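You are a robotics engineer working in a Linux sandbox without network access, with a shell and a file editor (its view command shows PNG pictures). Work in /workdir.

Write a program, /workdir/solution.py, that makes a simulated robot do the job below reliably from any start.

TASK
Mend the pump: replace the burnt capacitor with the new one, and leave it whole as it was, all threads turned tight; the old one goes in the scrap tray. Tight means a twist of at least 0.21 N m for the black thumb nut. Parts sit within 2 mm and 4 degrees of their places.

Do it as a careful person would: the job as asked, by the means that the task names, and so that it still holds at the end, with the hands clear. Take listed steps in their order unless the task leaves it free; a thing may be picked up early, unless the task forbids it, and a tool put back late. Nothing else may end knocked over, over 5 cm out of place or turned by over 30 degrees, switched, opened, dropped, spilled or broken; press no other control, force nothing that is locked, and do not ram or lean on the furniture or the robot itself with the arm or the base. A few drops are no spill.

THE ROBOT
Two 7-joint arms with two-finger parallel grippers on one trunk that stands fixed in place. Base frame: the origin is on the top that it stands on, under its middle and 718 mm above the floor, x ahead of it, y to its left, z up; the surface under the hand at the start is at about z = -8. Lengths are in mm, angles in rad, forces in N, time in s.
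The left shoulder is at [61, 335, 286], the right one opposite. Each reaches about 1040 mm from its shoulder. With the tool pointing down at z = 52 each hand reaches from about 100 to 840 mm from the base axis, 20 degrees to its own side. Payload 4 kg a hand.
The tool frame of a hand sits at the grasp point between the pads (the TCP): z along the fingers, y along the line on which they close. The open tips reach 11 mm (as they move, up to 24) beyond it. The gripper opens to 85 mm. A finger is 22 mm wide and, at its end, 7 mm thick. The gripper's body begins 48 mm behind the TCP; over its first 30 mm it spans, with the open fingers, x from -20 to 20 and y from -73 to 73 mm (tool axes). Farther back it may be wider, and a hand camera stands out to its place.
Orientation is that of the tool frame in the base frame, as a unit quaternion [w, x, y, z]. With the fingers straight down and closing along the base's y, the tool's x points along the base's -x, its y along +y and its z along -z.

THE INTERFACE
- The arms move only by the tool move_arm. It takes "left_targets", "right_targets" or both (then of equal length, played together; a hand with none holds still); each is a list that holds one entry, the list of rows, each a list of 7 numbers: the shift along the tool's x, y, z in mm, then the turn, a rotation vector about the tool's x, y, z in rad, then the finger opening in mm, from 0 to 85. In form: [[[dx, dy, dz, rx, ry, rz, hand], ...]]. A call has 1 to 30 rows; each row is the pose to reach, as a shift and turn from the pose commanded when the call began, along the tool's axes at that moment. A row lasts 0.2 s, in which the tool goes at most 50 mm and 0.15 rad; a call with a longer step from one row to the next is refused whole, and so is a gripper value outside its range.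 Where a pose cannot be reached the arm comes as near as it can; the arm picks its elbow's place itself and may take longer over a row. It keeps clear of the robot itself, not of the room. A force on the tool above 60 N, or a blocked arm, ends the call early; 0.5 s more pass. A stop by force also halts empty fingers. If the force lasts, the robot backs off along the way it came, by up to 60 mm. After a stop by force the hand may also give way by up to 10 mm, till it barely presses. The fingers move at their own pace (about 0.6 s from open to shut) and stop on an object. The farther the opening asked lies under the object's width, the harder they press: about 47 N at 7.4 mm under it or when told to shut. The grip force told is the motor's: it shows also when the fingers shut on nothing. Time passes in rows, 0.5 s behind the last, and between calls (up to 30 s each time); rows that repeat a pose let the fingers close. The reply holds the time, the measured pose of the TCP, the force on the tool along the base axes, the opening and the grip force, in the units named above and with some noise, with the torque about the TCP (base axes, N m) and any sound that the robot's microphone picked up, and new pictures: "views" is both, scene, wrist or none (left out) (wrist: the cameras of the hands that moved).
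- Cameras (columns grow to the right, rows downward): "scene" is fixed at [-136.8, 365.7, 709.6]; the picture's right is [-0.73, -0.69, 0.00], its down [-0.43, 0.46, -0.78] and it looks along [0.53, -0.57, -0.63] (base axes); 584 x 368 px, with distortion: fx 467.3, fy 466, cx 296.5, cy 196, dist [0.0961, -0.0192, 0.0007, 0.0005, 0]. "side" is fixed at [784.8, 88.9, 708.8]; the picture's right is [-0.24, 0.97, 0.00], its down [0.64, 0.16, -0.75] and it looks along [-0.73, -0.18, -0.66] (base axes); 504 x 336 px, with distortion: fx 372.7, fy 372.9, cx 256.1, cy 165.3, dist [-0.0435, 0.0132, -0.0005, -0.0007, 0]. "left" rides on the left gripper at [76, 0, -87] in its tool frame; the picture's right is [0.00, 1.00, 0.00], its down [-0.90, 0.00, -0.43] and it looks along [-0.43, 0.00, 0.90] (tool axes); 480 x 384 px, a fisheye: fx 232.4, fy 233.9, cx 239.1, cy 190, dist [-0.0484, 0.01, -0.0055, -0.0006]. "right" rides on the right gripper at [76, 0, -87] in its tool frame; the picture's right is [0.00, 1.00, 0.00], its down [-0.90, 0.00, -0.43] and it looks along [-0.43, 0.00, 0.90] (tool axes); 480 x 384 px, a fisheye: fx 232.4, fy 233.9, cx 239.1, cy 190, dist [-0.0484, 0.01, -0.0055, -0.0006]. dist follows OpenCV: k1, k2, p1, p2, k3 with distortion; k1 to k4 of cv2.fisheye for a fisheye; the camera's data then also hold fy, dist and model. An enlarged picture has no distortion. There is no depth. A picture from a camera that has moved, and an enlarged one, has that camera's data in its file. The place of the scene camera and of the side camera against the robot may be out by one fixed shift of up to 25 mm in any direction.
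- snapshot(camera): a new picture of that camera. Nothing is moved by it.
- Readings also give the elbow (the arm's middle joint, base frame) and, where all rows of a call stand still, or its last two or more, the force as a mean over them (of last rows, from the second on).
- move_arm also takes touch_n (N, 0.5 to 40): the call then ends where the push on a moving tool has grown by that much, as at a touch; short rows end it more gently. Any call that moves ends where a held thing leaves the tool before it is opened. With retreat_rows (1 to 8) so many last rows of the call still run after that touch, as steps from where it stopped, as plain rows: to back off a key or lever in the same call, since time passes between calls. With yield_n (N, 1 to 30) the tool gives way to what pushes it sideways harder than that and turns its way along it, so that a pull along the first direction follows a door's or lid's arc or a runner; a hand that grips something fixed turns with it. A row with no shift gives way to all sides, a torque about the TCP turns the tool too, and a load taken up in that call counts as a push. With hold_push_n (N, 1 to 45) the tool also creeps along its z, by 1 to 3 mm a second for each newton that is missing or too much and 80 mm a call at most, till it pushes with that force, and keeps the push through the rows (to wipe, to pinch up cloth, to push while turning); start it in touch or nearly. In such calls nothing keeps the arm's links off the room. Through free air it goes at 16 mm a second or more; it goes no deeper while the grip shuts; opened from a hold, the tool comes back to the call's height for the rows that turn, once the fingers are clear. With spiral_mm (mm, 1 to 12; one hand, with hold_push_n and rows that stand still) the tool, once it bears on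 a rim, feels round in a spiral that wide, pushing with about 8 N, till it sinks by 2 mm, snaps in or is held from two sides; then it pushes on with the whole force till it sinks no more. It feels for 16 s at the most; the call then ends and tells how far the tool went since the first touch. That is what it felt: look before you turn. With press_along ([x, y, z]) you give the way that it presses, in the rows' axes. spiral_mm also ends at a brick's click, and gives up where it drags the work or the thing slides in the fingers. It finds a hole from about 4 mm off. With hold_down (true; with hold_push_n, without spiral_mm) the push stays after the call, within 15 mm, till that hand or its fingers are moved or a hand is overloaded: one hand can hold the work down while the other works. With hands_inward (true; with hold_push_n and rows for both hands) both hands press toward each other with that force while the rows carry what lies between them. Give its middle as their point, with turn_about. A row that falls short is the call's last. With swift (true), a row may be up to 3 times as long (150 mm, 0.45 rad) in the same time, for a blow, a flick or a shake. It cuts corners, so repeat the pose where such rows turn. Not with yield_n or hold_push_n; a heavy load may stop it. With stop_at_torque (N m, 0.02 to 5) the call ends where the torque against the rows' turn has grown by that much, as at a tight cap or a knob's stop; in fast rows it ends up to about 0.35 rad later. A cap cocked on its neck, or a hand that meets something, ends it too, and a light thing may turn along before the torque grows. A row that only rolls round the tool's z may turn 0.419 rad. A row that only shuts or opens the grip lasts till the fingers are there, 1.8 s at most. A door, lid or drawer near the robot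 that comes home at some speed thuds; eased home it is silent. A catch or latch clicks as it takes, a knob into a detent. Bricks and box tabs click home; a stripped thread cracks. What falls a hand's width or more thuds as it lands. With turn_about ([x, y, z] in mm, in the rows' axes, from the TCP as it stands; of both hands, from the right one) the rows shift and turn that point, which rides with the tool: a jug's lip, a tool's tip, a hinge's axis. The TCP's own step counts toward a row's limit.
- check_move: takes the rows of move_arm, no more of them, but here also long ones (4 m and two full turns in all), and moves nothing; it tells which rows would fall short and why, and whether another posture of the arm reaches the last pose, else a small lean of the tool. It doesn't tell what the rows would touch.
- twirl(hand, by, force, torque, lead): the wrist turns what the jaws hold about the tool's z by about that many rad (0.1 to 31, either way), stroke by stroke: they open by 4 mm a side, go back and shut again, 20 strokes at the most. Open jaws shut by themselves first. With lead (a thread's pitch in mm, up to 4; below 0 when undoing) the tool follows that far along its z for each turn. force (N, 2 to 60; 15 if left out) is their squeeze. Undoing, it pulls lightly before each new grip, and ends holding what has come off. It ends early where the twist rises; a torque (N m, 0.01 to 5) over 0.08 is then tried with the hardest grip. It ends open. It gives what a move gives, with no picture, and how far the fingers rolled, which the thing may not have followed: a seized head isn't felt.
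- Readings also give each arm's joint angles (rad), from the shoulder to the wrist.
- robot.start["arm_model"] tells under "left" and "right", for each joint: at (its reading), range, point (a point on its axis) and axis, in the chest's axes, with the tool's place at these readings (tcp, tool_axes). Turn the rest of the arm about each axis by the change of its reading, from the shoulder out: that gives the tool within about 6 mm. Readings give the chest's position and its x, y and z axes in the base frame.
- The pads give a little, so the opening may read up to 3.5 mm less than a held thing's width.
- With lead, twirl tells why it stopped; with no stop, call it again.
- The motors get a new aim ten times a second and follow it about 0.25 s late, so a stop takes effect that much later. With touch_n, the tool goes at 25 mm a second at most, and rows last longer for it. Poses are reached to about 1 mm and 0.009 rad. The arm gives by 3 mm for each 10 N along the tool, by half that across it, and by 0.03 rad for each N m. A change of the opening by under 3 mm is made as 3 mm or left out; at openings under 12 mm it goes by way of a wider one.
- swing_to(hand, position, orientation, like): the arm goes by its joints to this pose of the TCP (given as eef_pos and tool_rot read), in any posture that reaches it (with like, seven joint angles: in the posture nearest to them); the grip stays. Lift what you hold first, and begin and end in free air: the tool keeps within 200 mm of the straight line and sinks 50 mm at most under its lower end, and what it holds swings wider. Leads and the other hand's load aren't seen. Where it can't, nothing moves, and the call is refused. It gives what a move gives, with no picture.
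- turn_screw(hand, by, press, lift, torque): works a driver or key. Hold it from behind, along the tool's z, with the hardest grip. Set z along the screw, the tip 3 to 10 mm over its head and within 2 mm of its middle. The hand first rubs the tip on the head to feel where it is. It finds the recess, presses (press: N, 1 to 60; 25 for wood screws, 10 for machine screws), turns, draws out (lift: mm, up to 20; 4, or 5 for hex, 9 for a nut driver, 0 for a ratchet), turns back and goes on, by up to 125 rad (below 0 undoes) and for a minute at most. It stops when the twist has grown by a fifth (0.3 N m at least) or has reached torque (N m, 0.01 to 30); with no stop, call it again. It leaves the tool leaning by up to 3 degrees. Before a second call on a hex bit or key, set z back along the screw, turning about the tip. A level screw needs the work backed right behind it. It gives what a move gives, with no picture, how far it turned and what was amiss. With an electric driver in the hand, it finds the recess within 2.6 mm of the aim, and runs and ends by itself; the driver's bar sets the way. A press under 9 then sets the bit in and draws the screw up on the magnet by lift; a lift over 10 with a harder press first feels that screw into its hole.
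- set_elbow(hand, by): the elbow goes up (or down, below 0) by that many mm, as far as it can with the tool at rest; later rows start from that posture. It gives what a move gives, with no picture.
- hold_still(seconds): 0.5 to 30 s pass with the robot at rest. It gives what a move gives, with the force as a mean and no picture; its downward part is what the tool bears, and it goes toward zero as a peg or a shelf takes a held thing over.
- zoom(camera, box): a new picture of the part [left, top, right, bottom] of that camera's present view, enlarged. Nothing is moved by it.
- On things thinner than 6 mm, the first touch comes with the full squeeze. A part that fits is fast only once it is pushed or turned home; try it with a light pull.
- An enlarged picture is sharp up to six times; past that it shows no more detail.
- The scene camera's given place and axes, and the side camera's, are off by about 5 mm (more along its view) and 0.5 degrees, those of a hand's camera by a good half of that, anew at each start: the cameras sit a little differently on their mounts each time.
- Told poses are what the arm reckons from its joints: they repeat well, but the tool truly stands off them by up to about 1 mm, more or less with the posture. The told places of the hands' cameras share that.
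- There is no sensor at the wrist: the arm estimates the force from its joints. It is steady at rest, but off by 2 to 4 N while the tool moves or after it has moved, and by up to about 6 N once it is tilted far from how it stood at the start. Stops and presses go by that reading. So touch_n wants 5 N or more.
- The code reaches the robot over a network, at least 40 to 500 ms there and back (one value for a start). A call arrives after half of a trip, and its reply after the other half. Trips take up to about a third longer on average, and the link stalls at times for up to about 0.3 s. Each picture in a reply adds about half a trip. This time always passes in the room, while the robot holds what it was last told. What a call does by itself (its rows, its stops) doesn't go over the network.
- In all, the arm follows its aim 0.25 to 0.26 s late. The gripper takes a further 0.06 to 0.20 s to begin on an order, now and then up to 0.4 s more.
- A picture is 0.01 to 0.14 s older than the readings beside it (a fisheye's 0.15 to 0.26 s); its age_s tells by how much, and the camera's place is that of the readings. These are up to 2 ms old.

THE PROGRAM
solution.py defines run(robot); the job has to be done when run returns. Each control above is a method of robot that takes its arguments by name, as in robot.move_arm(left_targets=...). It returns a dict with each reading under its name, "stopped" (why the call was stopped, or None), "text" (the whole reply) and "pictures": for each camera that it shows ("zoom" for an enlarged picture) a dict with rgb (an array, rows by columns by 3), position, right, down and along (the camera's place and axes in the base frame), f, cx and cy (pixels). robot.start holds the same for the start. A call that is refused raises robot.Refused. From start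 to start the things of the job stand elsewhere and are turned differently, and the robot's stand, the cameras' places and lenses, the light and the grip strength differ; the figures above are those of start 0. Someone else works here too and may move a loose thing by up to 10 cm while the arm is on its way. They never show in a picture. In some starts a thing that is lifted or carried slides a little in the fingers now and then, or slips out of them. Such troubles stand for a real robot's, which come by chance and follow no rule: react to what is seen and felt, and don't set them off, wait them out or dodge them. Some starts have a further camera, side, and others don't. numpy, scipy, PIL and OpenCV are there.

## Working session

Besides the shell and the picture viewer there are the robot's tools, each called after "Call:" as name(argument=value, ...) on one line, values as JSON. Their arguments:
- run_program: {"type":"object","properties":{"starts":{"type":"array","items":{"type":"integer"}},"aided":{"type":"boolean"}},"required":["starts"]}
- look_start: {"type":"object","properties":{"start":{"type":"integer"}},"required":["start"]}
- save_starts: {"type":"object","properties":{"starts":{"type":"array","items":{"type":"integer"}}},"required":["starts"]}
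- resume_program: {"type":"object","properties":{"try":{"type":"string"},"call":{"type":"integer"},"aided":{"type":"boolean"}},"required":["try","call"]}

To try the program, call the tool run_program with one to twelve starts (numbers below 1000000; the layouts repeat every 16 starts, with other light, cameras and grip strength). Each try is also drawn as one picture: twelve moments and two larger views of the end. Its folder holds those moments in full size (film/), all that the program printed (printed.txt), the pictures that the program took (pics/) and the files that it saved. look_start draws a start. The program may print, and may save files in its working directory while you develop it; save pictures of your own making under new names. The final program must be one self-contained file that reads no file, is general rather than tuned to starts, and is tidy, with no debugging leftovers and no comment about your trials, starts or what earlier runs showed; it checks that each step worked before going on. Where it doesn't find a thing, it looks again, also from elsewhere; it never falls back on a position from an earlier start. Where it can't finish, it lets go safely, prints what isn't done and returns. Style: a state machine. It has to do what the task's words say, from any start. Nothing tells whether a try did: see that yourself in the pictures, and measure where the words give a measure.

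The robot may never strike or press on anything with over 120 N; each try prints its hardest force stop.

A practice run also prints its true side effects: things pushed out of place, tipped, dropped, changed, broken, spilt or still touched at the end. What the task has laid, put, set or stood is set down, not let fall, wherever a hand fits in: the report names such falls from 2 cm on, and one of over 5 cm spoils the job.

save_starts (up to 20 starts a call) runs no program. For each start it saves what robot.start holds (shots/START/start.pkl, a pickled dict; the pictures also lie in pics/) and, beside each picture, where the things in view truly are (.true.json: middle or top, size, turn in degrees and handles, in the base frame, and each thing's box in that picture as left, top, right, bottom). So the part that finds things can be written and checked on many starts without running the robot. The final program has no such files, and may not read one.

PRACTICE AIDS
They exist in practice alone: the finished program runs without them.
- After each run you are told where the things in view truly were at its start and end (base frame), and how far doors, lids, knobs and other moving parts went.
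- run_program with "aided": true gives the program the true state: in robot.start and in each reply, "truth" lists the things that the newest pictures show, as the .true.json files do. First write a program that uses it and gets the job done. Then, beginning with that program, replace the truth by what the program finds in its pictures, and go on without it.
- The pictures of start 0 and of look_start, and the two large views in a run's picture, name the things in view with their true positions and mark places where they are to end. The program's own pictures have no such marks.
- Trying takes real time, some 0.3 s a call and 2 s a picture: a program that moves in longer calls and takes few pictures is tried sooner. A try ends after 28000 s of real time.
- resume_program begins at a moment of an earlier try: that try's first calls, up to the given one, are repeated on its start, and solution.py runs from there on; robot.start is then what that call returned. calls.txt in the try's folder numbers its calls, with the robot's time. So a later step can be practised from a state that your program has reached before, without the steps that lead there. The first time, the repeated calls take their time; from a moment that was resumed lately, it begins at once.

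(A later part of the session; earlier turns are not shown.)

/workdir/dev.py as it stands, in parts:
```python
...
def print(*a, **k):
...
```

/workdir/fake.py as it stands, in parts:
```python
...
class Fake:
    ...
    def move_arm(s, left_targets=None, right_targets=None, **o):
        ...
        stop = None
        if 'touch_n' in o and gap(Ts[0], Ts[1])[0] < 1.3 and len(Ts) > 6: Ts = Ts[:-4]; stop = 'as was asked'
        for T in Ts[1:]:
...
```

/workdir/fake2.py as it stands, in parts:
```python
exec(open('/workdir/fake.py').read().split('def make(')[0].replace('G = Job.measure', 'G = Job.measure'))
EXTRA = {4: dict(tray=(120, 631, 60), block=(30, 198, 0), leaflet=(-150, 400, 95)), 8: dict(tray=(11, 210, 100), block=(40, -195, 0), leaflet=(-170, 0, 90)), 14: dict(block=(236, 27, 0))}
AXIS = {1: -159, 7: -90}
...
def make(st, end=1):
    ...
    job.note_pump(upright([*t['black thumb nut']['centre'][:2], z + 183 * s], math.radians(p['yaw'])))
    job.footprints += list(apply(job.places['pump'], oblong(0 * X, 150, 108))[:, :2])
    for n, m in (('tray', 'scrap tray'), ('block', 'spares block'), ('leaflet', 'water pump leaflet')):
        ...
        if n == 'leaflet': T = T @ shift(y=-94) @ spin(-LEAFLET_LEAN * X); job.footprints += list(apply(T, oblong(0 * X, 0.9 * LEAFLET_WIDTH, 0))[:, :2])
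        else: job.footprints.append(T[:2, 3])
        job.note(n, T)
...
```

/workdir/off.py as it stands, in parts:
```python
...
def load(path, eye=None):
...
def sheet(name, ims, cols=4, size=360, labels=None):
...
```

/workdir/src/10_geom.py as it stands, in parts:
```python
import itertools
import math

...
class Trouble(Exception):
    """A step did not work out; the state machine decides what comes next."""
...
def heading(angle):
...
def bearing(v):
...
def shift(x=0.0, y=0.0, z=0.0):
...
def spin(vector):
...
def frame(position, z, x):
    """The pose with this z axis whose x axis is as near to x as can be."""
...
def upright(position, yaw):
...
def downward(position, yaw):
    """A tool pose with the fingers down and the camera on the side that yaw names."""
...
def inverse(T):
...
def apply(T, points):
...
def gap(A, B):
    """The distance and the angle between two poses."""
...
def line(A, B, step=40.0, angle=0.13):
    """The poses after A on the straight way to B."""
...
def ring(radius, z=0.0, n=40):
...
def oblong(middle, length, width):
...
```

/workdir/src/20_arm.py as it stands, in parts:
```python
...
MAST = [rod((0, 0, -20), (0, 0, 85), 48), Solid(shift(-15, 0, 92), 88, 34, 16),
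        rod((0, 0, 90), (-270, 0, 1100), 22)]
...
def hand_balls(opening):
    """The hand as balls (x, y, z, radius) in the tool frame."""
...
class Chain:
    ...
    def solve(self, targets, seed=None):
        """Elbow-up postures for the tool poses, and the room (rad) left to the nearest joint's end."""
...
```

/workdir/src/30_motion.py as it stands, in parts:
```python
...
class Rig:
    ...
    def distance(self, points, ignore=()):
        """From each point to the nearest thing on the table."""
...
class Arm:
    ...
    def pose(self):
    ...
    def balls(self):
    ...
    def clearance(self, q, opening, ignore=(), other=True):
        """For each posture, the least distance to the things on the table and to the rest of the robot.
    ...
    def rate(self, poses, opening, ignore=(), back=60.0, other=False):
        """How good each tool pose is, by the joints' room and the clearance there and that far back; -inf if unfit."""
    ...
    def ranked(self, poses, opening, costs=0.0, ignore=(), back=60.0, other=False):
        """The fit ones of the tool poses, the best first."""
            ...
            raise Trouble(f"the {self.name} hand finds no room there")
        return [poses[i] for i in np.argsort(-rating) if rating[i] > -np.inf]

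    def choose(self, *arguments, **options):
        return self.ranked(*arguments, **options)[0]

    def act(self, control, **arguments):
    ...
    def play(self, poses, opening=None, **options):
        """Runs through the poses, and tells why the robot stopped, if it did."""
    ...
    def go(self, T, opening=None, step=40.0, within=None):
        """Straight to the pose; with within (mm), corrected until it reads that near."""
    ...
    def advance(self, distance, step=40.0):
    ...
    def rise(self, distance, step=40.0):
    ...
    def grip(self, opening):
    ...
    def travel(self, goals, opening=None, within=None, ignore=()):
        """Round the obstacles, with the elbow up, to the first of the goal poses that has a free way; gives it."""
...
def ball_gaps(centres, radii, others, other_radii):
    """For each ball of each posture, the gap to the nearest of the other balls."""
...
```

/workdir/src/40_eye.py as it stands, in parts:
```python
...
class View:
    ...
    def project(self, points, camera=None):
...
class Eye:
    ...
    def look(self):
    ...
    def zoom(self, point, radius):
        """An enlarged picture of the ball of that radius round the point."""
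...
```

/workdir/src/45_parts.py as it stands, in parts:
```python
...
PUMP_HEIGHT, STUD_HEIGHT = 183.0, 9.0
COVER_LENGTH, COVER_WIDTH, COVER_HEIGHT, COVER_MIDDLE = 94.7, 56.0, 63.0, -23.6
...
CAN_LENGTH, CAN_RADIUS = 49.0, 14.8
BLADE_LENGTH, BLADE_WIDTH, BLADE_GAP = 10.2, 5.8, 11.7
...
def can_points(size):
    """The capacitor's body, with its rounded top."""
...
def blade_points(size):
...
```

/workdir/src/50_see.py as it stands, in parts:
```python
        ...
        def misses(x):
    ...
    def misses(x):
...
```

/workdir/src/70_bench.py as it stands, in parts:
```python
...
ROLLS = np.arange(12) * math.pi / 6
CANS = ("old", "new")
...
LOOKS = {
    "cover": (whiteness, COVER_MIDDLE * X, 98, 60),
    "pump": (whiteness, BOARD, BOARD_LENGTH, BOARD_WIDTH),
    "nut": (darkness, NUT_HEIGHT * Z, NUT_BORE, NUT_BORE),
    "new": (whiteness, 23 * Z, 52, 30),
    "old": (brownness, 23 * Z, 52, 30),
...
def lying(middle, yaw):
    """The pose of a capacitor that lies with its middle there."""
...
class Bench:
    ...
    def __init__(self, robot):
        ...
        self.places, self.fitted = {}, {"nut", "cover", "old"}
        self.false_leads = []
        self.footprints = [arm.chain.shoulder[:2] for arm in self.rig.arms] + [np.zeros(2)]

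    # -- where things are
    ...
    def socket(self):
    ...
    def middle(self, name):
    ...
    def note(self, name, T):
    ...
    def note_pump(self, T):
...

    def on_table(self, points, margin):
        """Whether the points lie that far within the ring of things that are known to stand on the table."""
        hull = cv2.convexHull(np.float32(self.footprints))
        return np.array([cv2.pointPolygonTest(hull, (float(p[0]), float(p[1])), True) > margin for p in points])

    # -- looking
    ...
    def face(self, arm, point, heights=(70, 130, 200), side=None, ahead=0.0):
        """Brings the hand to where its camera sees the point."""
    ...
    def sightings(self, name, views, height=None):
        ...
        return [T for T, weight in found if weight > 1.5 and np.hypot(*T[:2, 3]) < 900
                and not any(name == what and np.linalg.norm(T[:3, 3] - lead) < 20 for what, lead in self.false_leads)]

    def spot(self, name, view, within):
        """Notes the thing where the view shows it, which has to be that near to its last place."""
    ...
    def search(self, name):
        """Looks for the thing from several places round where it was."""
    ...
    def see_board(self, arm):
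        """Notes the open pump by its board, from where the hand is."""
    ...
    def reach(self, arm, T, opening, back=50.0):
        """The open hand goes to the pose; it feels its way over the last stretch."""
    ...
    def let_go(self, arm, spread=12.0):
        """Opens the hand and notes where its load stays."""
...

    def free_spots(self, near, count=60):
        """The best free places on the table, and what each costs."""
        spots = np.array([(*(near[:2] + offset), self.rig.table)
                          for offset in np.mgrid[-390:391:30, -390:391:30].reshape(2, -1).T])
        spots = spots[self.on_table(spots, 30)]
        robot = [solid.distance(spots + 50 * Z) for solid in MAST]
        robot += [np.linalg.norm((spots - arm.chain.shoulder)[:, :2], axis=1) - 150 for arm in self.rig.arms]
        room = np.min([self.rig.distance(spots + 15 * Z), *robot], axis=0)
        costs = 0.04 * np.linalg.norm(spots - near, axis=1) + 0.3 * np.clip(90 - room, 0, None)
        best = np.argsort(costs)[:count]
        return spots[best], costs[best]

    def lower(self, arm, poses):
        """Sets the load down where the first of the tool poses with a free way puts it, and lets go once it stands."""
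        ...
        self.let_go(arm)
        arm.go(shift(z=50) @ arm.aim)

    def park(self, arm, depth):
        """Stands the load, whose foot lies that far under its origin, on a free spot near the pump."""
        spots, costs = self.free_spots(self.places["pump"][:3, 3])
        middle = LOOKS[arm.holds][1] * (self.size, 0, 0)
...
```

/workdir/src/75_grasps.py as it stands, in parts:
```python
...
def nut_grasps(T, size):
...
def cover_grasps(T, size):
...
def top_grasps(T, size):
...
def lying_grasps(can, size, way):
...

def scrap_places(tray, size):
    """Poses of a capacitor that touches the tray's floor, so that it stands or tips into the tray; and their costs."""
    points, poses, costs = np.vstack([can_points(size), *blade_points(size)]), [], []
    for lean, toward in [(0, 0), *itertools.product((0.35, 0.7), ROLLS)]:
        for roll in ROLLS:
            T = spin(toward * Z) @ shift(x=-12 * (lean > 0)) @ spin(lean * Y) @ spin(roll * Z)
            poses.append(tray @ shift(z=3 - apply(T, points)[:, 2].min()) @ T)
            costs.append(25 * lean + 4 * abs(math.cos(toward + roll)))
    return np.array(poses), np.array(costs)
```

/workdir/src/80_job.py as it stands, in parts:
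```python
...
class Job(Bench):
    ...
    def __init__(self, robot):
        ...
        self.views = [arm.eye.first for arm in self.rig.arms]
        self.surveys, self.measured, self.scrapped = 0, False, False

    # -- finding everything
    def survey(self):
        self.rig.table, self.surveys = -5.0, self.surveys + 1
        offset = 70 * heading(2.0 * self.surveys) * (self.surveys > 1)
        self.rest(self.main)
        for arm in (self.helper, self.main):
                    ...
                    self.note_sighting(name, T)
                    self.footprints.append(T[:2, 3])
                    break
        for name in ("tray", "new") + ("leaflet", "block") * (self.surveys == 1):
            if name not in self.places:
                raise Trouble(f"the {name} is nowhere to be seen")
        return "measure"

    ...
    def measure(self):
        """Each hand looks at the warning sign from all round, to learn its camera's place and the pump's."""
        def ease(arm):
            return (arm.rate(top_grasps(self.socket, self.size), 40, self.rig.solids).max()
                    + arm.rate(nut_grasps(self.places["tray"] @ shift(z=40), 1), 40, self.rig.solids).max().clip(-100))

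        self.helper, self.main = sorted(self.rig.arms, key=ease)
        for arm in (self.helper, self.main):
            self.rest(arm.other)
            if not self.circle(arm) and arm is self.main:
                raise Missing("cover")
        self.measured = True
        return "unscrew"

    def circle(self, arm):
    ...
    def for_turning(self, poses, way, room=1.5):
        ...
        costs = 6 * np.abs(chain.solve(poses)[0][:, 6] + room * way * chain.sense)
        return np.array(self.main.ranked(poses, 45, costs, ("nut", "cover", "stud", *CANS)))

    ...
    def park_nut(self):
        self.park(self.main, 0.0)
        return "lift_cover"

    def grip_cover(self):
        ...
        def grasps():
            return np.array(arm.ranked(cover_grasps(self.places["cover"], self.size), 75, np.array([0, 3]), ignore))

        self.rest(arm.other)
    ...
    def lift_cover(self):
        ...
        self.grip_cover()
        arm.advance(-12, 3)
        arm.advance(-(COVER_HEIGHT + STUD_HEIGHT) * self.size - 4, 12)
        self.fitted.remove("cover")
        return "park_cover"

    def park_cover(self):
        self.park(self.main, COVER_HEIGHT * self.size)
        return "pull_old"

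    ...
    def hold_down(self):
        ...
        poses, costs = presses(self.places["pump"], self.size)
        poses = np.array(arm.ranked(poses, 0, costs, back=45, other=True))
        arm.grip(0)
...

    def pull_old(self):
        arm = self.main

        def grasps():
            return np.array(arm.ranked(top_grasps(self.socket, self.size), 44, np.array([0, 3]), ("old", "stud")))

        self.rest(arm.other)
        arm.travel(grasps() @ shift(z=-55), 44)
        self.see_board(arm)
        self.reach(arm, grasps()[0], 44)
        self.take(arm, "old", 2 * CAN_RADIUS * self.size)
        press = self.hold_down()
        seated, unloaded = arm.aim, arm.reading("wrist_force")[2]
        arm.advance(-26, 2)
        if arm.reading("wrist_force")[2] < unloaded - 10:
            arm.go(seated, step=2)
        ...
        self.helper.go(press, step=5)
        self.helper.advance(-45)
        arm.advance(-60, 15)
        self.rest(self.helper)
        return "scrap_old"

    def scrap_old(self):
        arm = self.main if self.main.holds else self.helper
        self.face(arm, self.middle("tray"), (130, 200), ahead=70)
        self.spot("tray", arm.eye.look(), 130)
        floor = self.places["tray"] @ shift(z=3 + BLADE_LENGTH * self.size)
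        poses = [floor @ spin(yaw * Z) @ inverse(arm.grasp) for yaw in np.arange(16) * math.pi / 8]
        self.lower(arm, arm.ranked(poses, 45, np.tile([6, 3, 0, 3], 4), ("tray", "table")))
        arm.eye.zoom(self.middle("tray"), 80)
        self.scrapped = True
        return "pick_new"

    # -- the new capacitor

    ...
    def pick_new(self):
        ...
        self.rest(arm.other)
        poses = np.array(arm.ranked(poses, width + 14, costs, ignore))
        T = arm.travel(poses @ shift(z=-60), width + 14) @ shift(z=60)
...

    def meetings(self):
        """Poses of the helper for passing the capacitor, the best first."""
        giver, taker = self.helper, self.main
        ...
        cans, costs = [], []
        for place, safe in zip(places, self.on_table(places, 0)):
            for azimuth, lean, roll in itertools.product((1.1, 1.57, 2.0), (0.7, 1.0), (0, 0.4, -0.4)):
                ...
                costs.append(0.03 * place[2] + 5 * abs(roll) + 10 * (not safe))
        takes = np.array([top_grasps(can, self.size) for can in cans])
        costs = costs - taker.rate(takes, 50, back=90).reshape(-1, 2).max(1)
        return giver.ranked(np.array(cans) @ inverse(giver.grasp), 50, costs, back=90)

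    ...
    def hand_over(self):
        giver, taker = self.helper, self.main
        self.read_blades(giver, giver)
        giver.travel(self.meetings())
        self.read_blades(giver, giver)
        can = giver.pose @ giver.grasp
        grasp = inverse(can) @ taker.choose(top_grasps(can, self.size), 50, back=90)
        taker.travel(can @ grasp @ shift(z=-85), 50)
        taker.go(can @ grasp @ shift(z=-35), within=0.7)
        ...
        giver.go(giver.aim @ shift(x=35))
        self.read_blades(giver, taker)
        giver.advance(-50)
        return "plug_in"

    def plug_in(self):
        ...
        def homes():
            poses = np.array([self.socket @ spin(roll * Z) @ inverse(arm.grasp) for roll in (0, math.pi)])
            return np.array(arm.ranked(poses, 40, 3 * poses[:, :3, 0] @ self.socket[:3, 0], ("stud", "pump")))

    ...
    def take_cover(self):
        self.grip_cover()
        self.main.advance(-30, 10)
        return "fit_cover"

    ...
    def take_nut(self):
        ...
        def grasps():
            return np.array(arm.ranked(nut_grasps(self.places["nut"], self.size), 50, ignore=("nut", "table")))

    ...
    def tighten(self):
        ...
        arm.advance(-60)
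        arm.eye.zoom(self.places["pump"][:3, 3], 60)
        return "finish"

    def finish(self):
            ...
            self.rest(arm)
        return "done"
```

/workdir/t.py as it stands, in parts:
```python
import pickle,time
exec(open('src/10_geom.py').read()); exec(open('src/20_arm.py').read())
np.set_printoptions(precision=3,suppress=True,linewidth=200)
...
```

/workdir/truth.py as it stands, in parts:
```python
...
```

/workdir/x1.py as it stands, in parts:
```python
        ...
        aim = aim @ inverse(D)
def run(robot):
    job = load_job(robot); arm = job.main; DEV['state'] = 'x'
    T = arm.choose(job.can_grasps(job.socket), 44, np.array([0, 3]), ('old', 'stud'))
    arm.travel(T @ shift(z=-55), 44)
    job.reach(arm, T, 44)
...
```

```bash
cd /workdir && cat > /tmp/ed.py <<'EOF'
def sub(f, a, b):
    f='/workdir/src/'+f if not f.startswith('/') else f
    s=open(f).read(); assert s.count(a)==1, (f,a,s.count(a))
    open(f,'w').write(s.replace(a,b))
def between(f, a, b, new):
    f='/workdir/src/'+f if not f.startswith('/') else f
    s=open(f).read(); assert s.count(a)==1, (f,a,s.count(a))
    i=s.index(a); j=s.index(b,i) if b else len(s)
    open(f,'w').write(s[:i]+new+s[j:])
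EOF
cp /tmp/ed.py /workdir/ed.py; python3 - <<'EOF'
from ed import *
between('75_grasps.py','def scrap_places',None,'''def scrap_places(tray, size):
    """Poses of a capacitor whose foot is on the tray's floor, so that it lies down in the tray; and their costs."""
    points, poses, costs = np.vstack([can_points(size), *blade_points(size)]), [], []
    for lean, toward, roll in itertools.product((0.75, 0.5, 0.25), ROLLS, (0, math.pi)):
        T = spin(toward * Z) @ shift(x=-23) @ spin(lean * Y) @ shift(z=BLADE_LENGTH) @ spin(roll * Z)
        poses.append(tray @ shift(z=3 - apply(T, points)[:, 2].min()) @ T)
        costs.append(10 * math.sin(toward) ** 2 - 20 * lean)
    return np.array(poses), np.array(costs)
''')
sub('70_bench.py','''        self.footprints = [arm.chain.shoulder[:2] for arm in self.rig.arms] + [np.zeros(2)]
''','''        self.footprints = [point[:2] for foot in (0 * X, *(arm.chain.shoulder for arm in self.rig.arms))
                           for point in foot + ring(50, n=8)]
''')
sub('70_bench.py','''    def on_table(self, points, margin):
        """Whether the points lie that far within the ring of things that are known to stand on the table."""
        hull = cv2.convexHull(np.float32(self.footprints))
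        return np.array([cv2.pointPolygonTest(hull, (float(p[0]), float(p[1])), True) > margin for p in points])
''','''    def inland(self, points):
        """How far the points lie within the ring of things that are known to stand on the table."""
        hull = cv2.convexHull(np.float32(self.footprints))
        return np.array([cv2.pointPolygonTest(hull, (float(p[0]), float(p[1])), True) for p in points])
''')
sub('70_bench.py','''        spots = spots[self.on_table(spots, 30)]
''','''        spots = spots[self.inland(spots) > -10]
''')
sub('70_bench.py','''        costs = 0.04 * np.linalg.norm(spots - near, axis=1) + 0.3 * np.clip(90 - room, 0, None)
        best = np.argsort(costs)[:count]
        return spots[best], costs[best]
''','''        costs = (0.04 * np.linalg.norm(spots - near, axis=1) + 0.3 * np.clip(90 - room, 0, None)
                 + 0.3 * np.clip(50 - self.inland(spots), 0, None))
        costs -= arm.rate([downward(spot + 40 * Z, 0) for spot in spots], 0, self.rig.solids, 0).clip(-25)
        best = np.argsort(costs)[:count]
        return spots[best], costs[best]
''')
sub('70_bench.py','''    def free_spots(self, near, count=60):
        """The best free places on the table, and what each costs."""''','''    def free_spots(self, arm, near, count=80):
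        """The free places on the table that suit the arm best, and what each costs."""''')
sub('70_bench.py','''        robot += [np.linalg.norm((spots - arm.chain.shoulder)[:, :2], axis=1) - 150 for arm in self.rig.arms]''','''        robot += [np.linalg.norm((spots - each.chain.shoulder)[:, :2], axis=1) - 70 for each in self.rig.arms]''')
sub('70_bench.py','''self.free_spots(self.places["pump"][:3, 3])''','''self.free_spots(arm, self.places["pump"][:3, 3])''')
sub('70_bench.py','''        arm.go(shift(z=50) @ arm.aim)
''','''        arm.rise(50)
''')
sub('70_bench.py','''                and not any(name == what and np.linalg.norm(T[:3, 3] - lead) < 20 for what, lead in self.false_leads)]''','''                and sum(name == what and np.linalg.norm(T[:3, 3] - lead) < 20 for what, lead in self.misses) < 2]''')
sub('70_bench.py','''        self.false_leads = []
''','''        self.misses = []
''')
open('/workdir/src/70_bench.py','a').write('''
    def back_off(self, arm):
        """Draws the hand out from among the things, a loaded one upward."""
        if not arm.holds and arm.squeezes:
            arm.grip(arm.width + 12)
        for _ in range(4):
            if arm.clearance(arm.joints, arm.width)[0] < 15:
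                arm.play(line(arm.aim, shift(z=25) @ arm.aim if arm.holds else arm.aim @ shift(z=-25), 5))
''')
J='80_job.py'
sub(J,'''        self.surveys, self.measured, self.scrapped = 0, False, False
''','''        self.done, self.failures, self.trouble = set(), collections.Counter(), None
        self.showing = None

    def work(self):
        state = "survey"
        while state:
            try:
                state = getattr(self, state)()
            except Trouble as trouble:
                print(f"{state}: {trouble}")
                self.trouble = trouble
                self.failures[state] += 1
                state = "recover" if self.failures[state] < 6 and sum(self.failures.values()) < 20 else "give_up"

    def next_step(self):
        """The state that follows from what is on the pump and in the hands."""
        arm, closing = self.holder, "new" in self.fitted
        for state in ("survey", "measure"):
            if state not in self.done:
                return state
        if arm.holds == "nut":
            return "start_nut" if closing else "park_nut"
        if arm.holds == "cover":
            return "fit_cover" if closing else "park_cover"
        if arm.holds == "old":
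            return "scrap_old"
        if arm.holds == "new":
            return "check_blades" if arm.grasp[2, 2] < -0.88 else "relay_new"
        if closing:
            return "tighten" if "nut" in self.fitted else "take_nut" if "cover" in self.fitted else "take_cover"
        for name, state in (("nut", "unscrew"), ("cover", "lift_cover"), ("old", "pull_old")):
            if name in self.fitted:
                return state
        return "pick_new" if "scrap_old" in self.done else "pick_old"

    @property
    def holder(self):
        return self.helper if self.helper.holds else self.main

    # -- when a step has failed

    def recover(self):
        """Brings the hands into free air, and looks for what is missing."""
        lost = self.trouble.name if isinstance(self.trouble, Missing) else None
        if lost:
            self.misses.append((lost, self.middle(lost)))
        for arm in (self.helper, self.main):
            if arm.holds and (not arm.squeezes or arm.width < arm.held_width - 3):
                lost, arm.holds, arm.load = arm.holds, None, ()
                self.note_fall(lost, arm.pose @ arm.grasp)
            elif arm.holds in self.fitted or (arm.holds and arm.holds == arm.other.holds):
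                self.let_go(arm)
            self.back_off(arm)
        if lost:
            self.search(lost)
        return self.next_step()

    def give_up(self):
        for arm in self.rig.arms:
            with contextlib.suppress(Trouble):
                self.back_off(arm)
                if arm.holds in self.fitted:
                    self.let_go(arm)
                elif arm.holds:
                    self.park(arm)
                self.rest(arm)
        steps = {"the old capacitor is not in the scrap tray": "scrap_old" in self.done,
                 "the new capacitor is not fitted": "new" in self.fitted,
                 "the cover is not on": "cover" in self.fitted,
                 "the nut is not tight": "tighten" in self.done or self.fitted == {"nut", "cover", "old"}}
        print("Not done:", "; ".join(step for step, done in steps.items() if not done) or "the hands are not at rest")
''')
sub('10_geom.py','import itertools\n','import collections\nimport contextlib\nimport itertools\n')
sub(J,'''        self.rig.table, self.surveys = -5.0, self.surveys + 1
        offset = 70 * heading(2.0 * self.surveys) * (self.surveys > 1)
''','''        self.rig.table, again = -5.0, self.failures["survey"]
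        offset = 70 * heading(2.0 * again) * bool(again)
''')
sub(J,'''                    self.footprints.append(T[:2, 3])
''','''                    self.footprints += list(apply(T, ring(LOOKS[name][3] / 2, n=8))[:, :2])
''')
sub(J,'''("leaflet", "block") * (self.surveys == 1):
            if name not in self.places:
                raise Trouble(f"the {name} is nowhere to be seen")
''','''("leaflet", "block") * (not again):
            if name not in self.places:
                raise Trouble(f"the {name} is nowhere to be seen")
        self.done.add("survey")
''')
sub(J,'''oblong(0 * X, 150, 108))''','''oblong(-10 * X, 220, 108))''')
between(J,'        def ease(arm):','        self.helper, self.main = sorted','''        def ease(arm):
            places, costs = scrap_places(self.places["tray"], self.size)
            tasks = [cover_grasps(self.places["pump"], self.size), top_grasps(self.socket, self.size),
                     (places @ top_grasps(np.eye(4), self.size)[0][0], costs)]
            ignore = ("nut", "cover", "stud", "tray", *CANS)
            return sum((arm.rate(poses, 45, ignore) - costs).max().clip(-100) for poses, costs in tasks) + 5 * arm.side

''')
sub(J,'''        self.measured = True
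''','''        self.done.add("measure")
''')
sub(J,'''            return np.array(arm.ranked(cover_grasps(self.places["cover"], self.size), 75, np.array([0, 3]), ignore))
''','''            poses, costs = cover_grasps(self.places["cover"], self.size)
            if "cover" not in self.fitted:
                costs = costs + 50 * (np.abs(poses - self.places["cover"] @ inverse(self.cover_grasp)).max((1, 2)) > 0.1)
            return arm.ranked(poses, 75, costs, ignore)
''')
sub(J,'''        arm.advance(-12, 3)
        arm.advance(-(COVER_HEIGHT + STUD_HEIGHT) * self.size - 4, 12)
''','''        self.cover_grasp = arm.grasp
        arm.rise(12, 3)
        arm.rise((COVER_HEIGHT + STUD_HEIGHT) * self.size + 4, 12)
''')
sub(J,'''        self.park(self.main, 0.0)
''','''        self.park(self.main)
''')
sub(J,'''        self.park(self.main, COVER_HEIGHT * self.size)
''','''        self.park(self.main)
''')
sub(J,'''    def pull_old(self):
        arm = self.main

        def grasps():
            return np.array(arm.ranked(top_grasps(self.socket, self.size), 44, np.array([0, 3]), ("old", "stud")))

        self.rest(arm.other)
        arm.travel(grasps() @ shift(z=-55), 44)
        self.see_board(arm)
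        self.reach(arm, grasps()[0], 44)
''','''    def socket_grasps(self):
        poses, costs = top_grasps(self.socket, self.size)
        return self.main.ranked(poses, 44, costs, ("old", "stud"))

    def pull_old(self):
        arm = self.main
        self.rest(arm.other)
        arm.travel(self.socket_grasps() @ shift(z=-55), 44)
        self.see_board(arm)
        self.reach(arm, self.socket_grasps()[0], 44)
''')
sub(J,'''        arm.advance(-26, 2)
''','''        arm.rise(26, 2)
''')
sub(J,'''        self.helper.advance(-45)
        arm.advance(-60, 15)
''','''        self.helper.advance(-45)
        arm.rise(60, 15)
''')
between(J,'    def scrap_old(self):','    # -- the new capacitor','''    def scrap_old(self):
        arm = self.holder
        self.face(arm, self.middle("tray"), (130, 200), ahead=70)
        self.spot("tray", arm.eye.look(), 130)
        places, costs = scrap_places(self.places["tray"], self.size)
        self.lower(arm, arm.ranked(places @ inverse(arm.grasp), 45, costs, ("tray", "table")))
        arm.eye.zoom(self.middle("tray"), 80)
        self.done.add("scrap_old")
        return "pick_new"

''')
sub(J,'''        arm = self.main if self.main.holds else self.helper
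        spots, costs = self.free_spots(self.middle("pump") * (1, 0.5, 1) + 80 * X, 120)
''','''        arm = self.holder
        spots, costs = self.free_spots(self.helper, self.middle("pump") * (1, 0.5, 1) + 80 * X, 120)
''')
sub(J,'''    def meetings(self):
''','''    def meetings(self, grasps):
''')
sub(J,'''zip(places, self.on_table(places, 0))''','''zip(places, self.inland(places) > 0)''')
sub(J,'''        takes = np.array([top_grasps(can, self.size) for can in cans])
        costs = costs - taker.rate(takes, 50, back=90).reshape(-1, 2).max(1)
''','''        costs = costs - taker.rate(np.array(cans)[:, None] @ grasps, 50, back=90).reshape(-1, 2).max(1)
''')
sub(J,'''        self.read_blades(giver, giver)
        giver.travel(self.meetings())
        self.read_blades(giver, giver)
        can = giver.pose @ giver.grasp
        grasp = inverse(can) @ taker.choose(top_grasps(can, self.size), 50, back=90)
''','''        grasps = np.array([spin(roll * Z) for roll in (0, math.pi)]) @ inverse(self.socket) @ self.socket_grasps()[0]
        self.read_blades(giver, giver)
        giver.travel(self.meetings(grasps))
        self.read_blades(giver, giver)
        can = giver.pose @ giver.grasp
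        grasp = inverse(can) @ taker.ranked(can @ grasps, 50, back=90)[0]
''')
sub(J,'''        self.read_blades(giver, taker)
        giver.advance(-50)
        return "plug_in"
''','''        self.showing = taker.aim, giver.aim
        return "check_blades"

    def check_blades(self):
        """The helper looks at the blades of the capacitor in the main hand."""
        for arm, T in zip((self.main, self.helper), self.showing):
            if gap(arm.aim, T)[0] > 1:
                arm.travel(T)
        self.read_blades(self.helper, self.main)
        self.helper.advance(-50)
        return "plug_in"
''')
sub(J,'''        self.main.advance(-30, 10)
''','''        self.main.rise(30, 10)
''')
sub(J,'''        arm.eye.zoom(self.places["pump"][:3, 3], 60)
''','''        arm.eye.zoom(self.places["pump"][:3, 3], 60)
        self.done.add("tighten")
''')
sub(J,'''        return "done"''','''

def run(robot):
    Job(robot).work()''')
sub(J,'''        self.showing = None
''','''        self.showing, self.cover_grasp = None, None
''')
M='30_motion.py'
sub(M,'''        return [poses[i] for i in np.argsort(-rating) if rating[i] > -np.inf]

    def choose(self, *arguments, **options):
        return self.ranked(*arguments, **options)[0]
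''','''        return np.reshape(poses, (-1, 4, 4))[[i for i in np.argsort(-rating) if rating[i] > -np.inf]]
''')
sub(J,'np.array(self.main.ranked(poses, 45, costs, ("nut", "cover", "stud", *CANS)))','self.main.ranked(poses, 45, costs, ("nut", "cover", "stud", *CANS))')
sub(J,'np.array(arm.ranked(poses, 0, costs, back=45, other=True))','arm.ranked(poses, 0, costs, back=45, other=True)')
sub(J,'np.array(arm.ranked(poses, width + 14, costs, ignore))','arm.ranked(poses, width + 14, costs, ignore)')
sub(J,'np.array(arm.ranked(poses, 40, 3 * poses[:, :3, 0] @ self.socket[:3, 0], ("stud", "pump")))','arm.ranked(poses, 40, 3 * poses[:, :3, 0] @ self.socket[:3, 0], ("stud", "pump"))')
sub(J,'np.array(arm.ranked(nut_grasps(self.places["nut"], self.size), 50, ignore=("nut", "table")))','arm.ranked(nut_grasps(self.places["nut"], self.size), 50, ignore=("nut", "table"))')
between('70_bench.py','    def park(self, arm, depth):','    def back_off','''    def park(self, arm):
        """Sets the load down on a free spot near the pump."""
        spots, costs = self.free_spots(arm, self.places["pump"][:3, 3])
        if arm.holds in CANS:
            rest = lying(CAN_RADIUS * self.size * Z, 0) @ inverse(frame((0, 0, 0), Z, -arm.grasp[2, :3]))
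        else:
            rest = pose(np.multiply((-COVER_MIDDLE, 0, COVER_HEIGHT), self.size * (arm.holds == "cover")))
        poses = [upright(spot, yaw) @ rest @ inverse(arm.grasp) for spot in spots for yaw in ROLLS]
        self.lower(arm, arm.ranked(poses, 85, np.repeat(costs, len(ROLLS)), ("table",), other=True)[::3])

''')
sub('70_bench.py','''    def inland(self''','''    def note_fall(self, name, T):
        """Notes a thing that left the hand at T as lying on the table below."""
        foot = np.array([*T[:2, 3], self.rig.table])
        if name in self.fitted:
            self.note_pump(self.places["pump"])
        elif name in CANS:
            self.note(name, lying(foot + CAN_RADIUS * self.size * Z, 0))
        else:
            self.note(name, upright(foot + COVER_HEIGHT * self.size * (name == "cover") * Z, bearing(T[:3, 0])))

    def inland(self''')
EOF
sed -i 's/while state!=.done. and n<25/while state and n<25/' t/dry.py
python3 - <<'EOF'
from ed import *
sub('/workdir/fake2.py',"oblong(0 * X, 150, 108)","oblong(-10 * X, 220, 108)")
sub('/workdir/fake2.py',"else: job.footprints.append(T[:2, 3])","else: job.footprints += list(apply(T, ring(40, n=8))[:, :2])")
sub('/workdir/fake2.py',"8: dict(tray=(11, 210, 100), block=(40, -195, 0), leaflet=(-170, 0, 90))","8: dict(tray=(11, 210, 100), block=(40, -195, 0), leaflet=(-210, 50, 90))")
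sub('/workdir/fake.py',"gap(Ts[0], Ts[1])[0] < 1.3","gap(Ts[0], Ts[1])[0] < 1.6")
EOF
(OMP_NUM_THREADS=1 python3 t/dry.py 4 8 6 9 11 14 0 1 > /tmp/d1.txt 2>&1 &) ; OMP_NUM_THREADS=1 python3 t/dry.py -4 -8 -6 -9 -1 -2 -5 -7 > /tmp/d2.txt 2>&1; sleep 20; cat /tmp/d1.txt /tmp/d2.txt
```

```text
4 1 left {'r': 8, 'l': 8} 190 3s nut [177.  -6.] cover [169. 101.] press [  8. -15.] z[ 0.4  0.9 -0.4] TROUBLE pick_new: the right hand finds no room there @['pick_new', 'ranked']
8 1 left {'r': 8, 'l': 8} 147 8s nut [ -48. -152.] cover [ 162. -158.] press [  7. -14.] z[ 0.4  0.9 -0.4] TROUBLE pick_new: the left arm has no free way @['pick_new', 'study_new', 'face', 'travel']
6 1 left {'r': 8, 'l': 8} 280 5s nut [  86. -160.] cover [245. -82.] press [-8. 14.] z[-0.3 -0.8 -0.5] meet [340. 135. 212.]
9 1 left {'r': 8, 'l': 8} 281 5s nut [  41. -144.] cover [ 322. -164.] press [-8. 15.] z[-0.7 -0.7 -0.4] meet [340. 134. 210.]
11 1 left {'r': 8, 'l': 8} 285 6s nut [294. -36.] cover [186.  14.] press [-10. -15.] z[-0.9  0.4 -0.4] meet [ 340. -155.  199.]
14 1 left {'r': 8, 'l': 8} 274 6s nut [  48. -154.] cover [306. -85.] press [-10.  16.] z[-0.8 -0.3 -0.5] meet [ 340. -154.  199.]
0 1 right {'l': 8, 'r': 8} 274 10s nut [108. 129.] cover [ 29. 110.] NOHOLD the left arm has no free way RELAY right 56 to [333. 107.   2.] meet [ 410. -244.  198.]
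1 1 right {'l': 8, 'r': 8} 140 11s nut [ 74. 151.] cover [ 25. 102.] NOHOLD the left arm has no free way RELAY right 56 TROUBLE relay_new: the right arm has no free way @['relay_new', 'lower', 'travel']
4 -1 left {'r': 8, 'l': 8} 194 3s nut [177.  -6.] cover [169. 101.] press [  8. -15.] z[ 0.4  0.9 -0.4] TROUBLE pick_new: the right hand finds no room there @['pick_new', 'ranked']
8 -1 left {'r': 8, 'l': 8} 148 8s nut [ -48. -182.] cover [ 162. -158.] press [  7. -14.] z[ 0.4  0.9 -0.4] TROUBLE pick_new: the left arm has no free way @['pick_new', 'study_new', 'face', 'travel']
6 -1 left {'r': 8, 'l': 8} 300 5s nut [  86. -160.] cover [245. -82.] press [-8. 14.] z[-0.3 -0.8 -0.5] meet [361.  41. 200.]
9 -1 left {'r': 8, 'l': 8} 292 5s nut [  41. -144.] cover [ 322. -164.] press [-8. 15.] z[-0.7 -0.7 -0.4] meet [340. 134. 210.]
1 -1 right {'l': 8, 'r': 8} 295 12s nut [ 74. 151.] cover [ 25. 102.] NOHOLD the left arm has no free way RELAY right 56 to [332. -34.   5.] meet [ 341. -133.  210.]
2 -1 left {'r': 8, 'l': 8} 291 6s nut [ 142. -114.] cover [  32. -185.] press [-9. 15.] z[-0.8 -0.3 -0.5] meet [410. 134. 210.]
5 -1 left {'r': 8, 'l': 8} 295 6s nut [  37. -179.] cover [289. -49.] press [-10.  15.] z[-0.9 -0.4 -0.4] meet [340. 135. 211.]
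7 -1 left {'r': 8, 'l': 8} 272 5s nut [ 116. -132.] cover [ 152. -192.] press [-8. 15.] z[-0.7 -0.7 -0.4] meet [ 410. -165.  211.]
```

```bash
cd /workdir && cat > t/mast.py <<'EOF'
import sys; sys.path.insert(0,'/workdir')
from off import *
import truth as _t
ims=[]
for st in (4,8):
    c=np.array(_t.truth(st)['new capacitor']['centre']); print(_t.truth(st)['new capacitor'])
    for f in sorted(glob.glob(f'runs/008_start{st}/s[12]*.png')):
        v=load(f); p=v.project(c).round().astype(int)
        if not (0<p[0]<480 and 0<p[1]<384): continue
        k=5; x0,y0=max(p[0]-50,0),max(p[1]-50,0)
        im=cv2.resize(v.rgb[y0:y0+100,x0:x0+100,::-1],None,fx=k,fy=k,interpolation=cv2.INTER_CUBIC)
        z=c[2]-15
        for pts,col in ((ring(48,z),(0,255,0)),(ring(48,85),(0,255,255)),(oblong(np.array([-15,0,108]),176,68),(0,0,255))):
            for q in v.project(pts):
                cv2.circle(im,tuple(((q-(x0,y0)+0.5)*k).astype(int).tolist()),2,col,-1)
        ims.append(im)
sheet('mast',ims,4,400)
EOF
python3 t/mast.py
```

```text
{'name': 'new capacitor', 'centre': [16.0, 66.0, 6.0], 'size': [32.0, 32.0, 65.0], 'yaw': 69.0, 'tilt': 90, 'foot_top_z': [-10.0, 23.0], 'box': [116, 6, 139, 36]}
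{'name': 'new capacitor', 'centre': [-9.0, -88.0, 14.0], 'size': [30.0, 30.0, 61.0], 'yaw': -93.0, 'tilt': 90, 'foot_top_z': [-6.0, 34.0], 'box': [105, -25, 129, -3]}
```

View /workdir/view/mast.png

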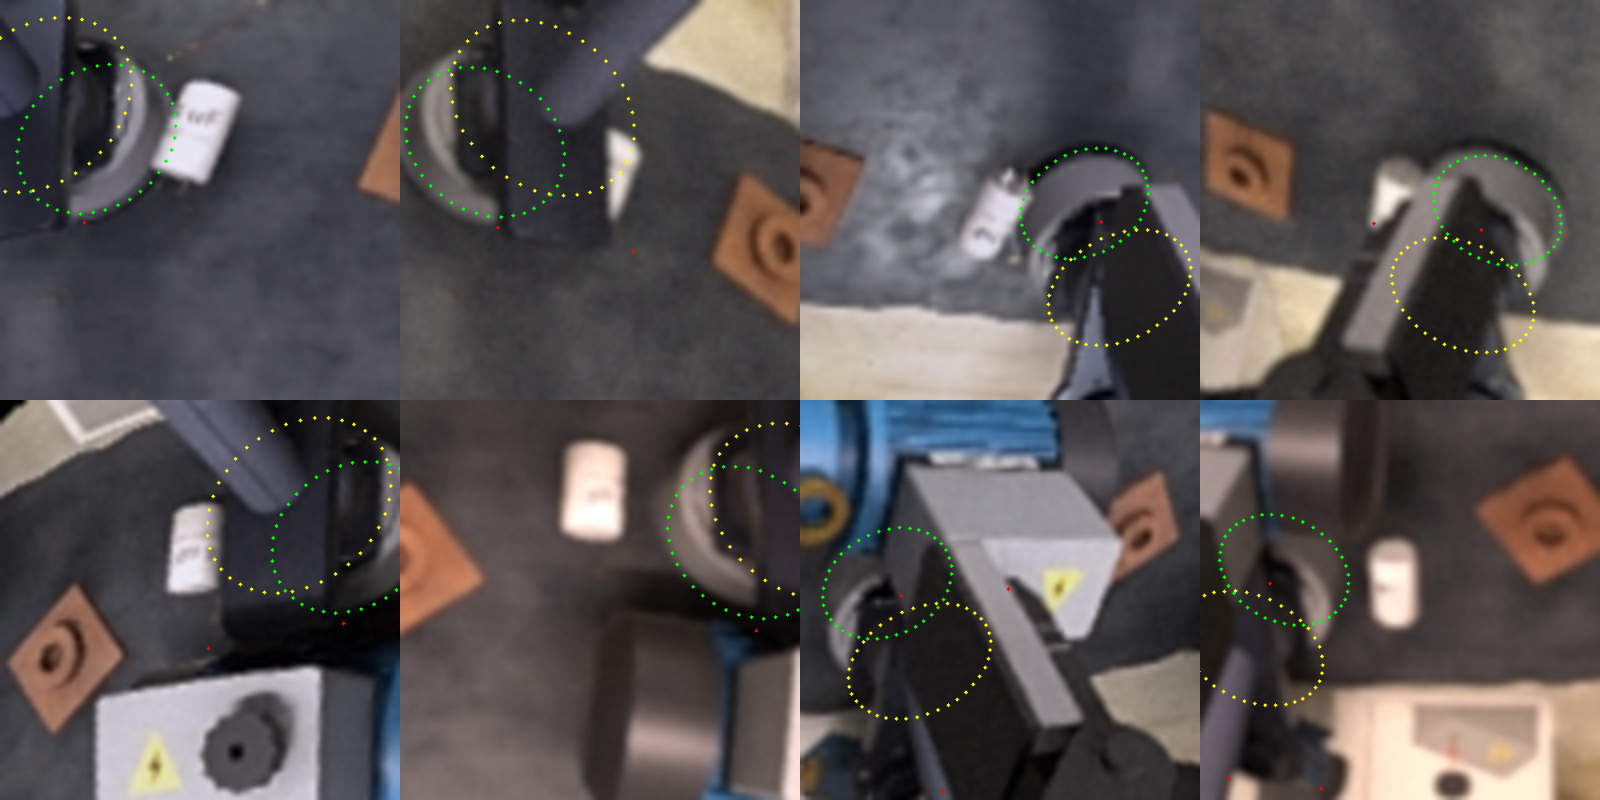

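```bash
cd /workdir && cat > t/why.py <<'EOF'
import sys; sys.path.insert(0,'/workdir')
from fake2 import *
def why(arm,T,op,ignore=(),other=False):
    self=arm; q,room=arm.chain.solve(T); 
    centres, radii, n = self.chain.balls(q, op, self.load)
    hand, links, lr = centres[:, :n], centres[:, :n + 14], radii[:n + 14]
    sway = np.r_[np.zeros(n), np.linspace(0, 60, 6)]
    g={'things':self.rig.distance(centres[:, :n + 6], ignore) - radii[:n + 6] - sway,
       'other':ball_gaps(links, lr, *(part[0 if other else -6:] for part in self.other.balls())),
       'self':ball_gaps(hand, radii[:n], centres[:, n + 9:], radii[n + 9:])}
    for i,s in enumerate(MAST): g[f'mast{i}']=s.distance(links)-lr
    return f'room {room[0]:.2f} '+' '.join(f'{k} {v.min():.0f}@{v.argmin()}' for k,v in g.items())
if __name__=='__main__':
  st=int(sys.argv[1]); r,job=make(abs(st),np.sign(st)); s=job.size
  print(job.places['new'][:3].round(2), len(hand_balls(50)))
  for arm in job.rig.arms:
    job.rest(arm)
  for arm in job.rig.arms:
    for way in ('foot','across','ends'):
        poses,costs,w=lying_grasps(job.places['new'],s,way)
        q,room=arm.chain.solve(poses); free=arm.clearance(q,w+14,('new','table'),False)
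        sc=np.minimum(free,room*100)
        for i in np.argsort(-sc)[:2]:
            print(arm.name,way,poses[i][:3,2].round(2),poses[i][:3,0].round(2),why(arm,poses[i],w+14,('new','table')),'|',why(arm,poses[i]@shift(z=-60),w+14,('new','table')))
EOF
OMP_NUM_THREADS=1 python3 t/why.py 4;OMP_NUM_THREADS=1 python3 t/why.py 8
```

```text
[[ 0.    0.36 -0.93 36.35]
 [ 0.    0.93  0.36 58.19]
 [ 1.    0.    0.    6.13]] 42
left foot [-0.07 -0.19 -0.98] [ 0.93 -0.36  0.  ] room -0.21 things 58@11 other 300@30 self 63@38 mast0 -22@28 mast1 -16@30 mast2 -1@30 | room -0.15 things 85@0 other 311@30 self 69@38 mast0 1@20 mast1 1@29 mast2 18@30
left foot [-0.26 -0.11 -0.96] [ 0.9  -0.39 -0.19] room -0.03 things 60@11 other 293@31 self 87@38 mast0 -22@28 mast1 -22@30 mast2 2@30 | room 0.05 things 88@0 other 298@31 self 95@38 mast0 2@17 mast1 -7@29 mast2 22@28
left across [ 0.43 -0.35 -0.84] [-0.83  0.21 -0.51] room 0.03 things -15@33 other 327@0 self 92@38 mast0 -5@0 mast1 6@13 mast2 36@13 | room 0.12 things -27@33 other 352@0 self 101@38 mast0 22@0 mast1 26@11 mast2 52@0
left across [ 0.43 -0.35 -0.84] [ 0.83 -0.21  0.51] room 0.03 things 7@37 other 327@23 self 92@38 mast0 -5@23 mast1 6@30 mast2 36@30 | room 0.10 things 6@36 other 352@23 self 101@38 mast0 22@23 mast1 26@29 mast2 52@23
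left ends [-0.11 -0.28 -0.96] [ 0.34  0.89 -0.3 ] room -0.43 things 52@39 other 303@41 self 33@38 mast0 15@41 mast1 -4@41 mast2 2@41 | room -0.43 things 82@6 other 318@41 self 31@38 mast0 33@17 mast1 22@28 mast2 27@41
left ends [-0.11 -0.28 -0.96] [-0.34 -0.89  0.3 ] room -0.43 things 65@41 other 279@39 self 33@38 mast0 17@6 mast1 1@39 mast2 -24@39 | room -0.43 things 82@17 other 295@39 self 31@38 mast0 33@6 mast1 22@12 mast2 2@39
right foot [-0.12 -0.32 -0.94] [ 0.93 -0.36  0.  ] room 0.87 things 50@11 other 72@42 self 250@38 mast0 -14@28 mast1 -4@30 mast2 12@30 | room 0.90 things 75@0 other 72@38 self 265@38 mast0 12@20 mast1 16@29 mast2 35@28
right foot [-0.07 -0.19 -0.98] [ 0.93 -0.36  0.  ] room 0.65 things 58@11 other 118@42 self 225@38 mast0 -22@28 mast1 -16@30 mast2 -1@30 | room 0.82 things 85@0 other 118@37 self 236@38 mast0 1@20 mast1 1@29 mast2 18@30
right across [ 0.21 -0.28 -0.94] [ 0.91 -0.29  0.29] room 0.79 things 40@41 other 115@42 self 258@38 mast0 -9@29 mast1 1@30 mast2 13@45 | room 0.81 things 32@41 other 114@16 self 258@33 mast0 13@23 mast1 19@29 mast2 13@45
right across [ 0.21 -0.28 -0.94] [-0.91  0.29 -0.29] room 0.91 things 17@33 other 115@42 self 258@38 mast0 -9@11 mast1 1@13 mast2 13@45 | room 0.87 things 9@39 other 115@37 self 273@37 mast0 13@0 mast1 19@11 mast2 13@45
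right ends [-0.19 -0.49 -0.85] [ 0.31  0.8  -0.52] room 0.82 things 24@39 other 19@42 self 279@37 mast0 18@17 mast1 21@41 mast2 33@41 | room 0.65 things 51@39 other 2@42 self 273@41 mast0 46@17 mast1 38@17 mast2 70@41
right ends [-0.19 -0.49 -0.85] [ 0.31  0.8  -0.52] room 0.81 things 26@39 other 17@42 self 279@37 mast0 19@17 mast1 22@41 mast2 35@41 | room 0.64 things 50@39 other 2@38 self 272@41 mast0 47@17 mast1 39@17 mast2 71@41
[[  0.    -0.05   1.   -29.51]
 [  0.    -1.    -0.05 -86.93]
 [  1.     0.     0.    14.2 ]] 42
left foot [ 0.02  0.34 -0.94] [-1.    0.05  0.  ] room 0.95 things 34@11 other 65@42 self 273@38 mast0 8@28 mast1 21@30 mast2 34@30 | room 0.78 things 61@0 other 65@37 self 285@37 mast0 34@17 mast1 44@29 mast2 53@30
left foot [ 0.01  0.2  -0.98] [-1.    0.05  0.  ] room 0.76 things 37@41 other 107@38 self 247@38 mast0 0@28 mast1 8@30 mast2 21@30 | room 0.93 things 70@0 other 107@37 self 258@38 mast0 23@17 mast1 28@29 mast2 32@30
left across [ 0.02  0.34 -0.94] [-1.    0.05  0.  ] room 0.95 things 34@11 other 65@42 self 273@38 mast0 8@28 mast1 21@30 mast2 34@30 | room 0.78 things 61@0 other 65@37 self 285@37 mast0 34@17 mast1 44@29 mast2 53@30
left across [ 0.02  0.34 -0.94] [ 1.   -0.05  0.  ] room 0.95 things 27@39 other 64@42 self 273@38 mast0 8@12 mast1 21@13 mast2 34@13 | room 0.78 things 61@23 other 59@33 self 285@37 mast0 34@6 mast1 44@11 mast2 53@13
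left ends [ 0.02  0.3  -0.96] [-0.05 -0.95 -0.3 ] room 0.89 things 20@13 other 66@16 self 262@38 mast0 32@41 mast1 20@41 mast2 21@41 | room 0.88 things 37@11 other 49@16 self 276@38 mast0 54@0 mast1 59@17 mast2 41@41
left ends [ 0.02  0.3  -0.96] [-0.05 -0.95 -0.3 ] room 0.89 things 19@13 other 66@16 self 262@38 mast0 30@41 mast1 18@41 mast2 21@41 | room 0.89 things 36@11 other 50@16 self 276@38 mast0 53@0 mast1 58@17 mast2 40@41
right foot [ 0.44  0.16 -0.88] [-0.89  0.13 -0.43] room 0.33 things -8@39 other 332@30 self 126@38 mast0 5@28 mast1 4@30 mast2 34@30 | room 0.47 things -4@39 other 349@30 self 141@38 mast0 30@17 mast1 20@29 mast2 48@30
right foot [ 0.21  0.18 -0.96] [-0.98  0.09 -0.19] room -0.04 things 25@39 other 330@30 self 85@38 mast0 2@28 mast1 7@30 mast2 25@30 | room 0.07 things 43@39 other 343@30 self 96@38 mast0 25@17 mast1 25@29 mast2 34@30
right across [ 0.31  0.17 -0.94] [-0.95  0.11 -0.29] room 0.10 things 12@39 other 331@30 self 101@38 mast0 3@28 mast1 6@30 mast2 28@30 | room 0.23 things 24@39 other 346@30 self 113@38 mast0 27@17 mast1 23@29 mast2 39@30
right across [ 0.31  0.17 -0.94] [ 0.95 -0.11  0.29] room 0.10 things 39@41 other 331@13 self 101@38 mast0 3@12 mast1 6@13 mast2 28@13 | room -0.06 things 52@41 other 346@13 self 113@38 mast0 27@6 mast1 23@11 mast2 39@13
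right ends [ 0.  0. -1.] [-0.05 -1.    0.  ] room 0.01 things 16@13 other 292@41 self 98@39 mast0 16@41 mast1 -7@41 mast2 -14@41 | room 0.20 things 33@11 other 292@41 self 98@39 mast0 36@0 mast1 34@28 mast2 -9@41
right ends [ 0.  0. -1.] [-0.05 -1.    0.  ] room 0.01 things 15@13 other 292@41 self 98@39 mast0 14@41 mast1 -9@41 mast2 -14@41 | room 0.19 things 32@11 other 292@41 self 98@39 mast0 36@0 mast1 34@28 mast2 -9@41
```

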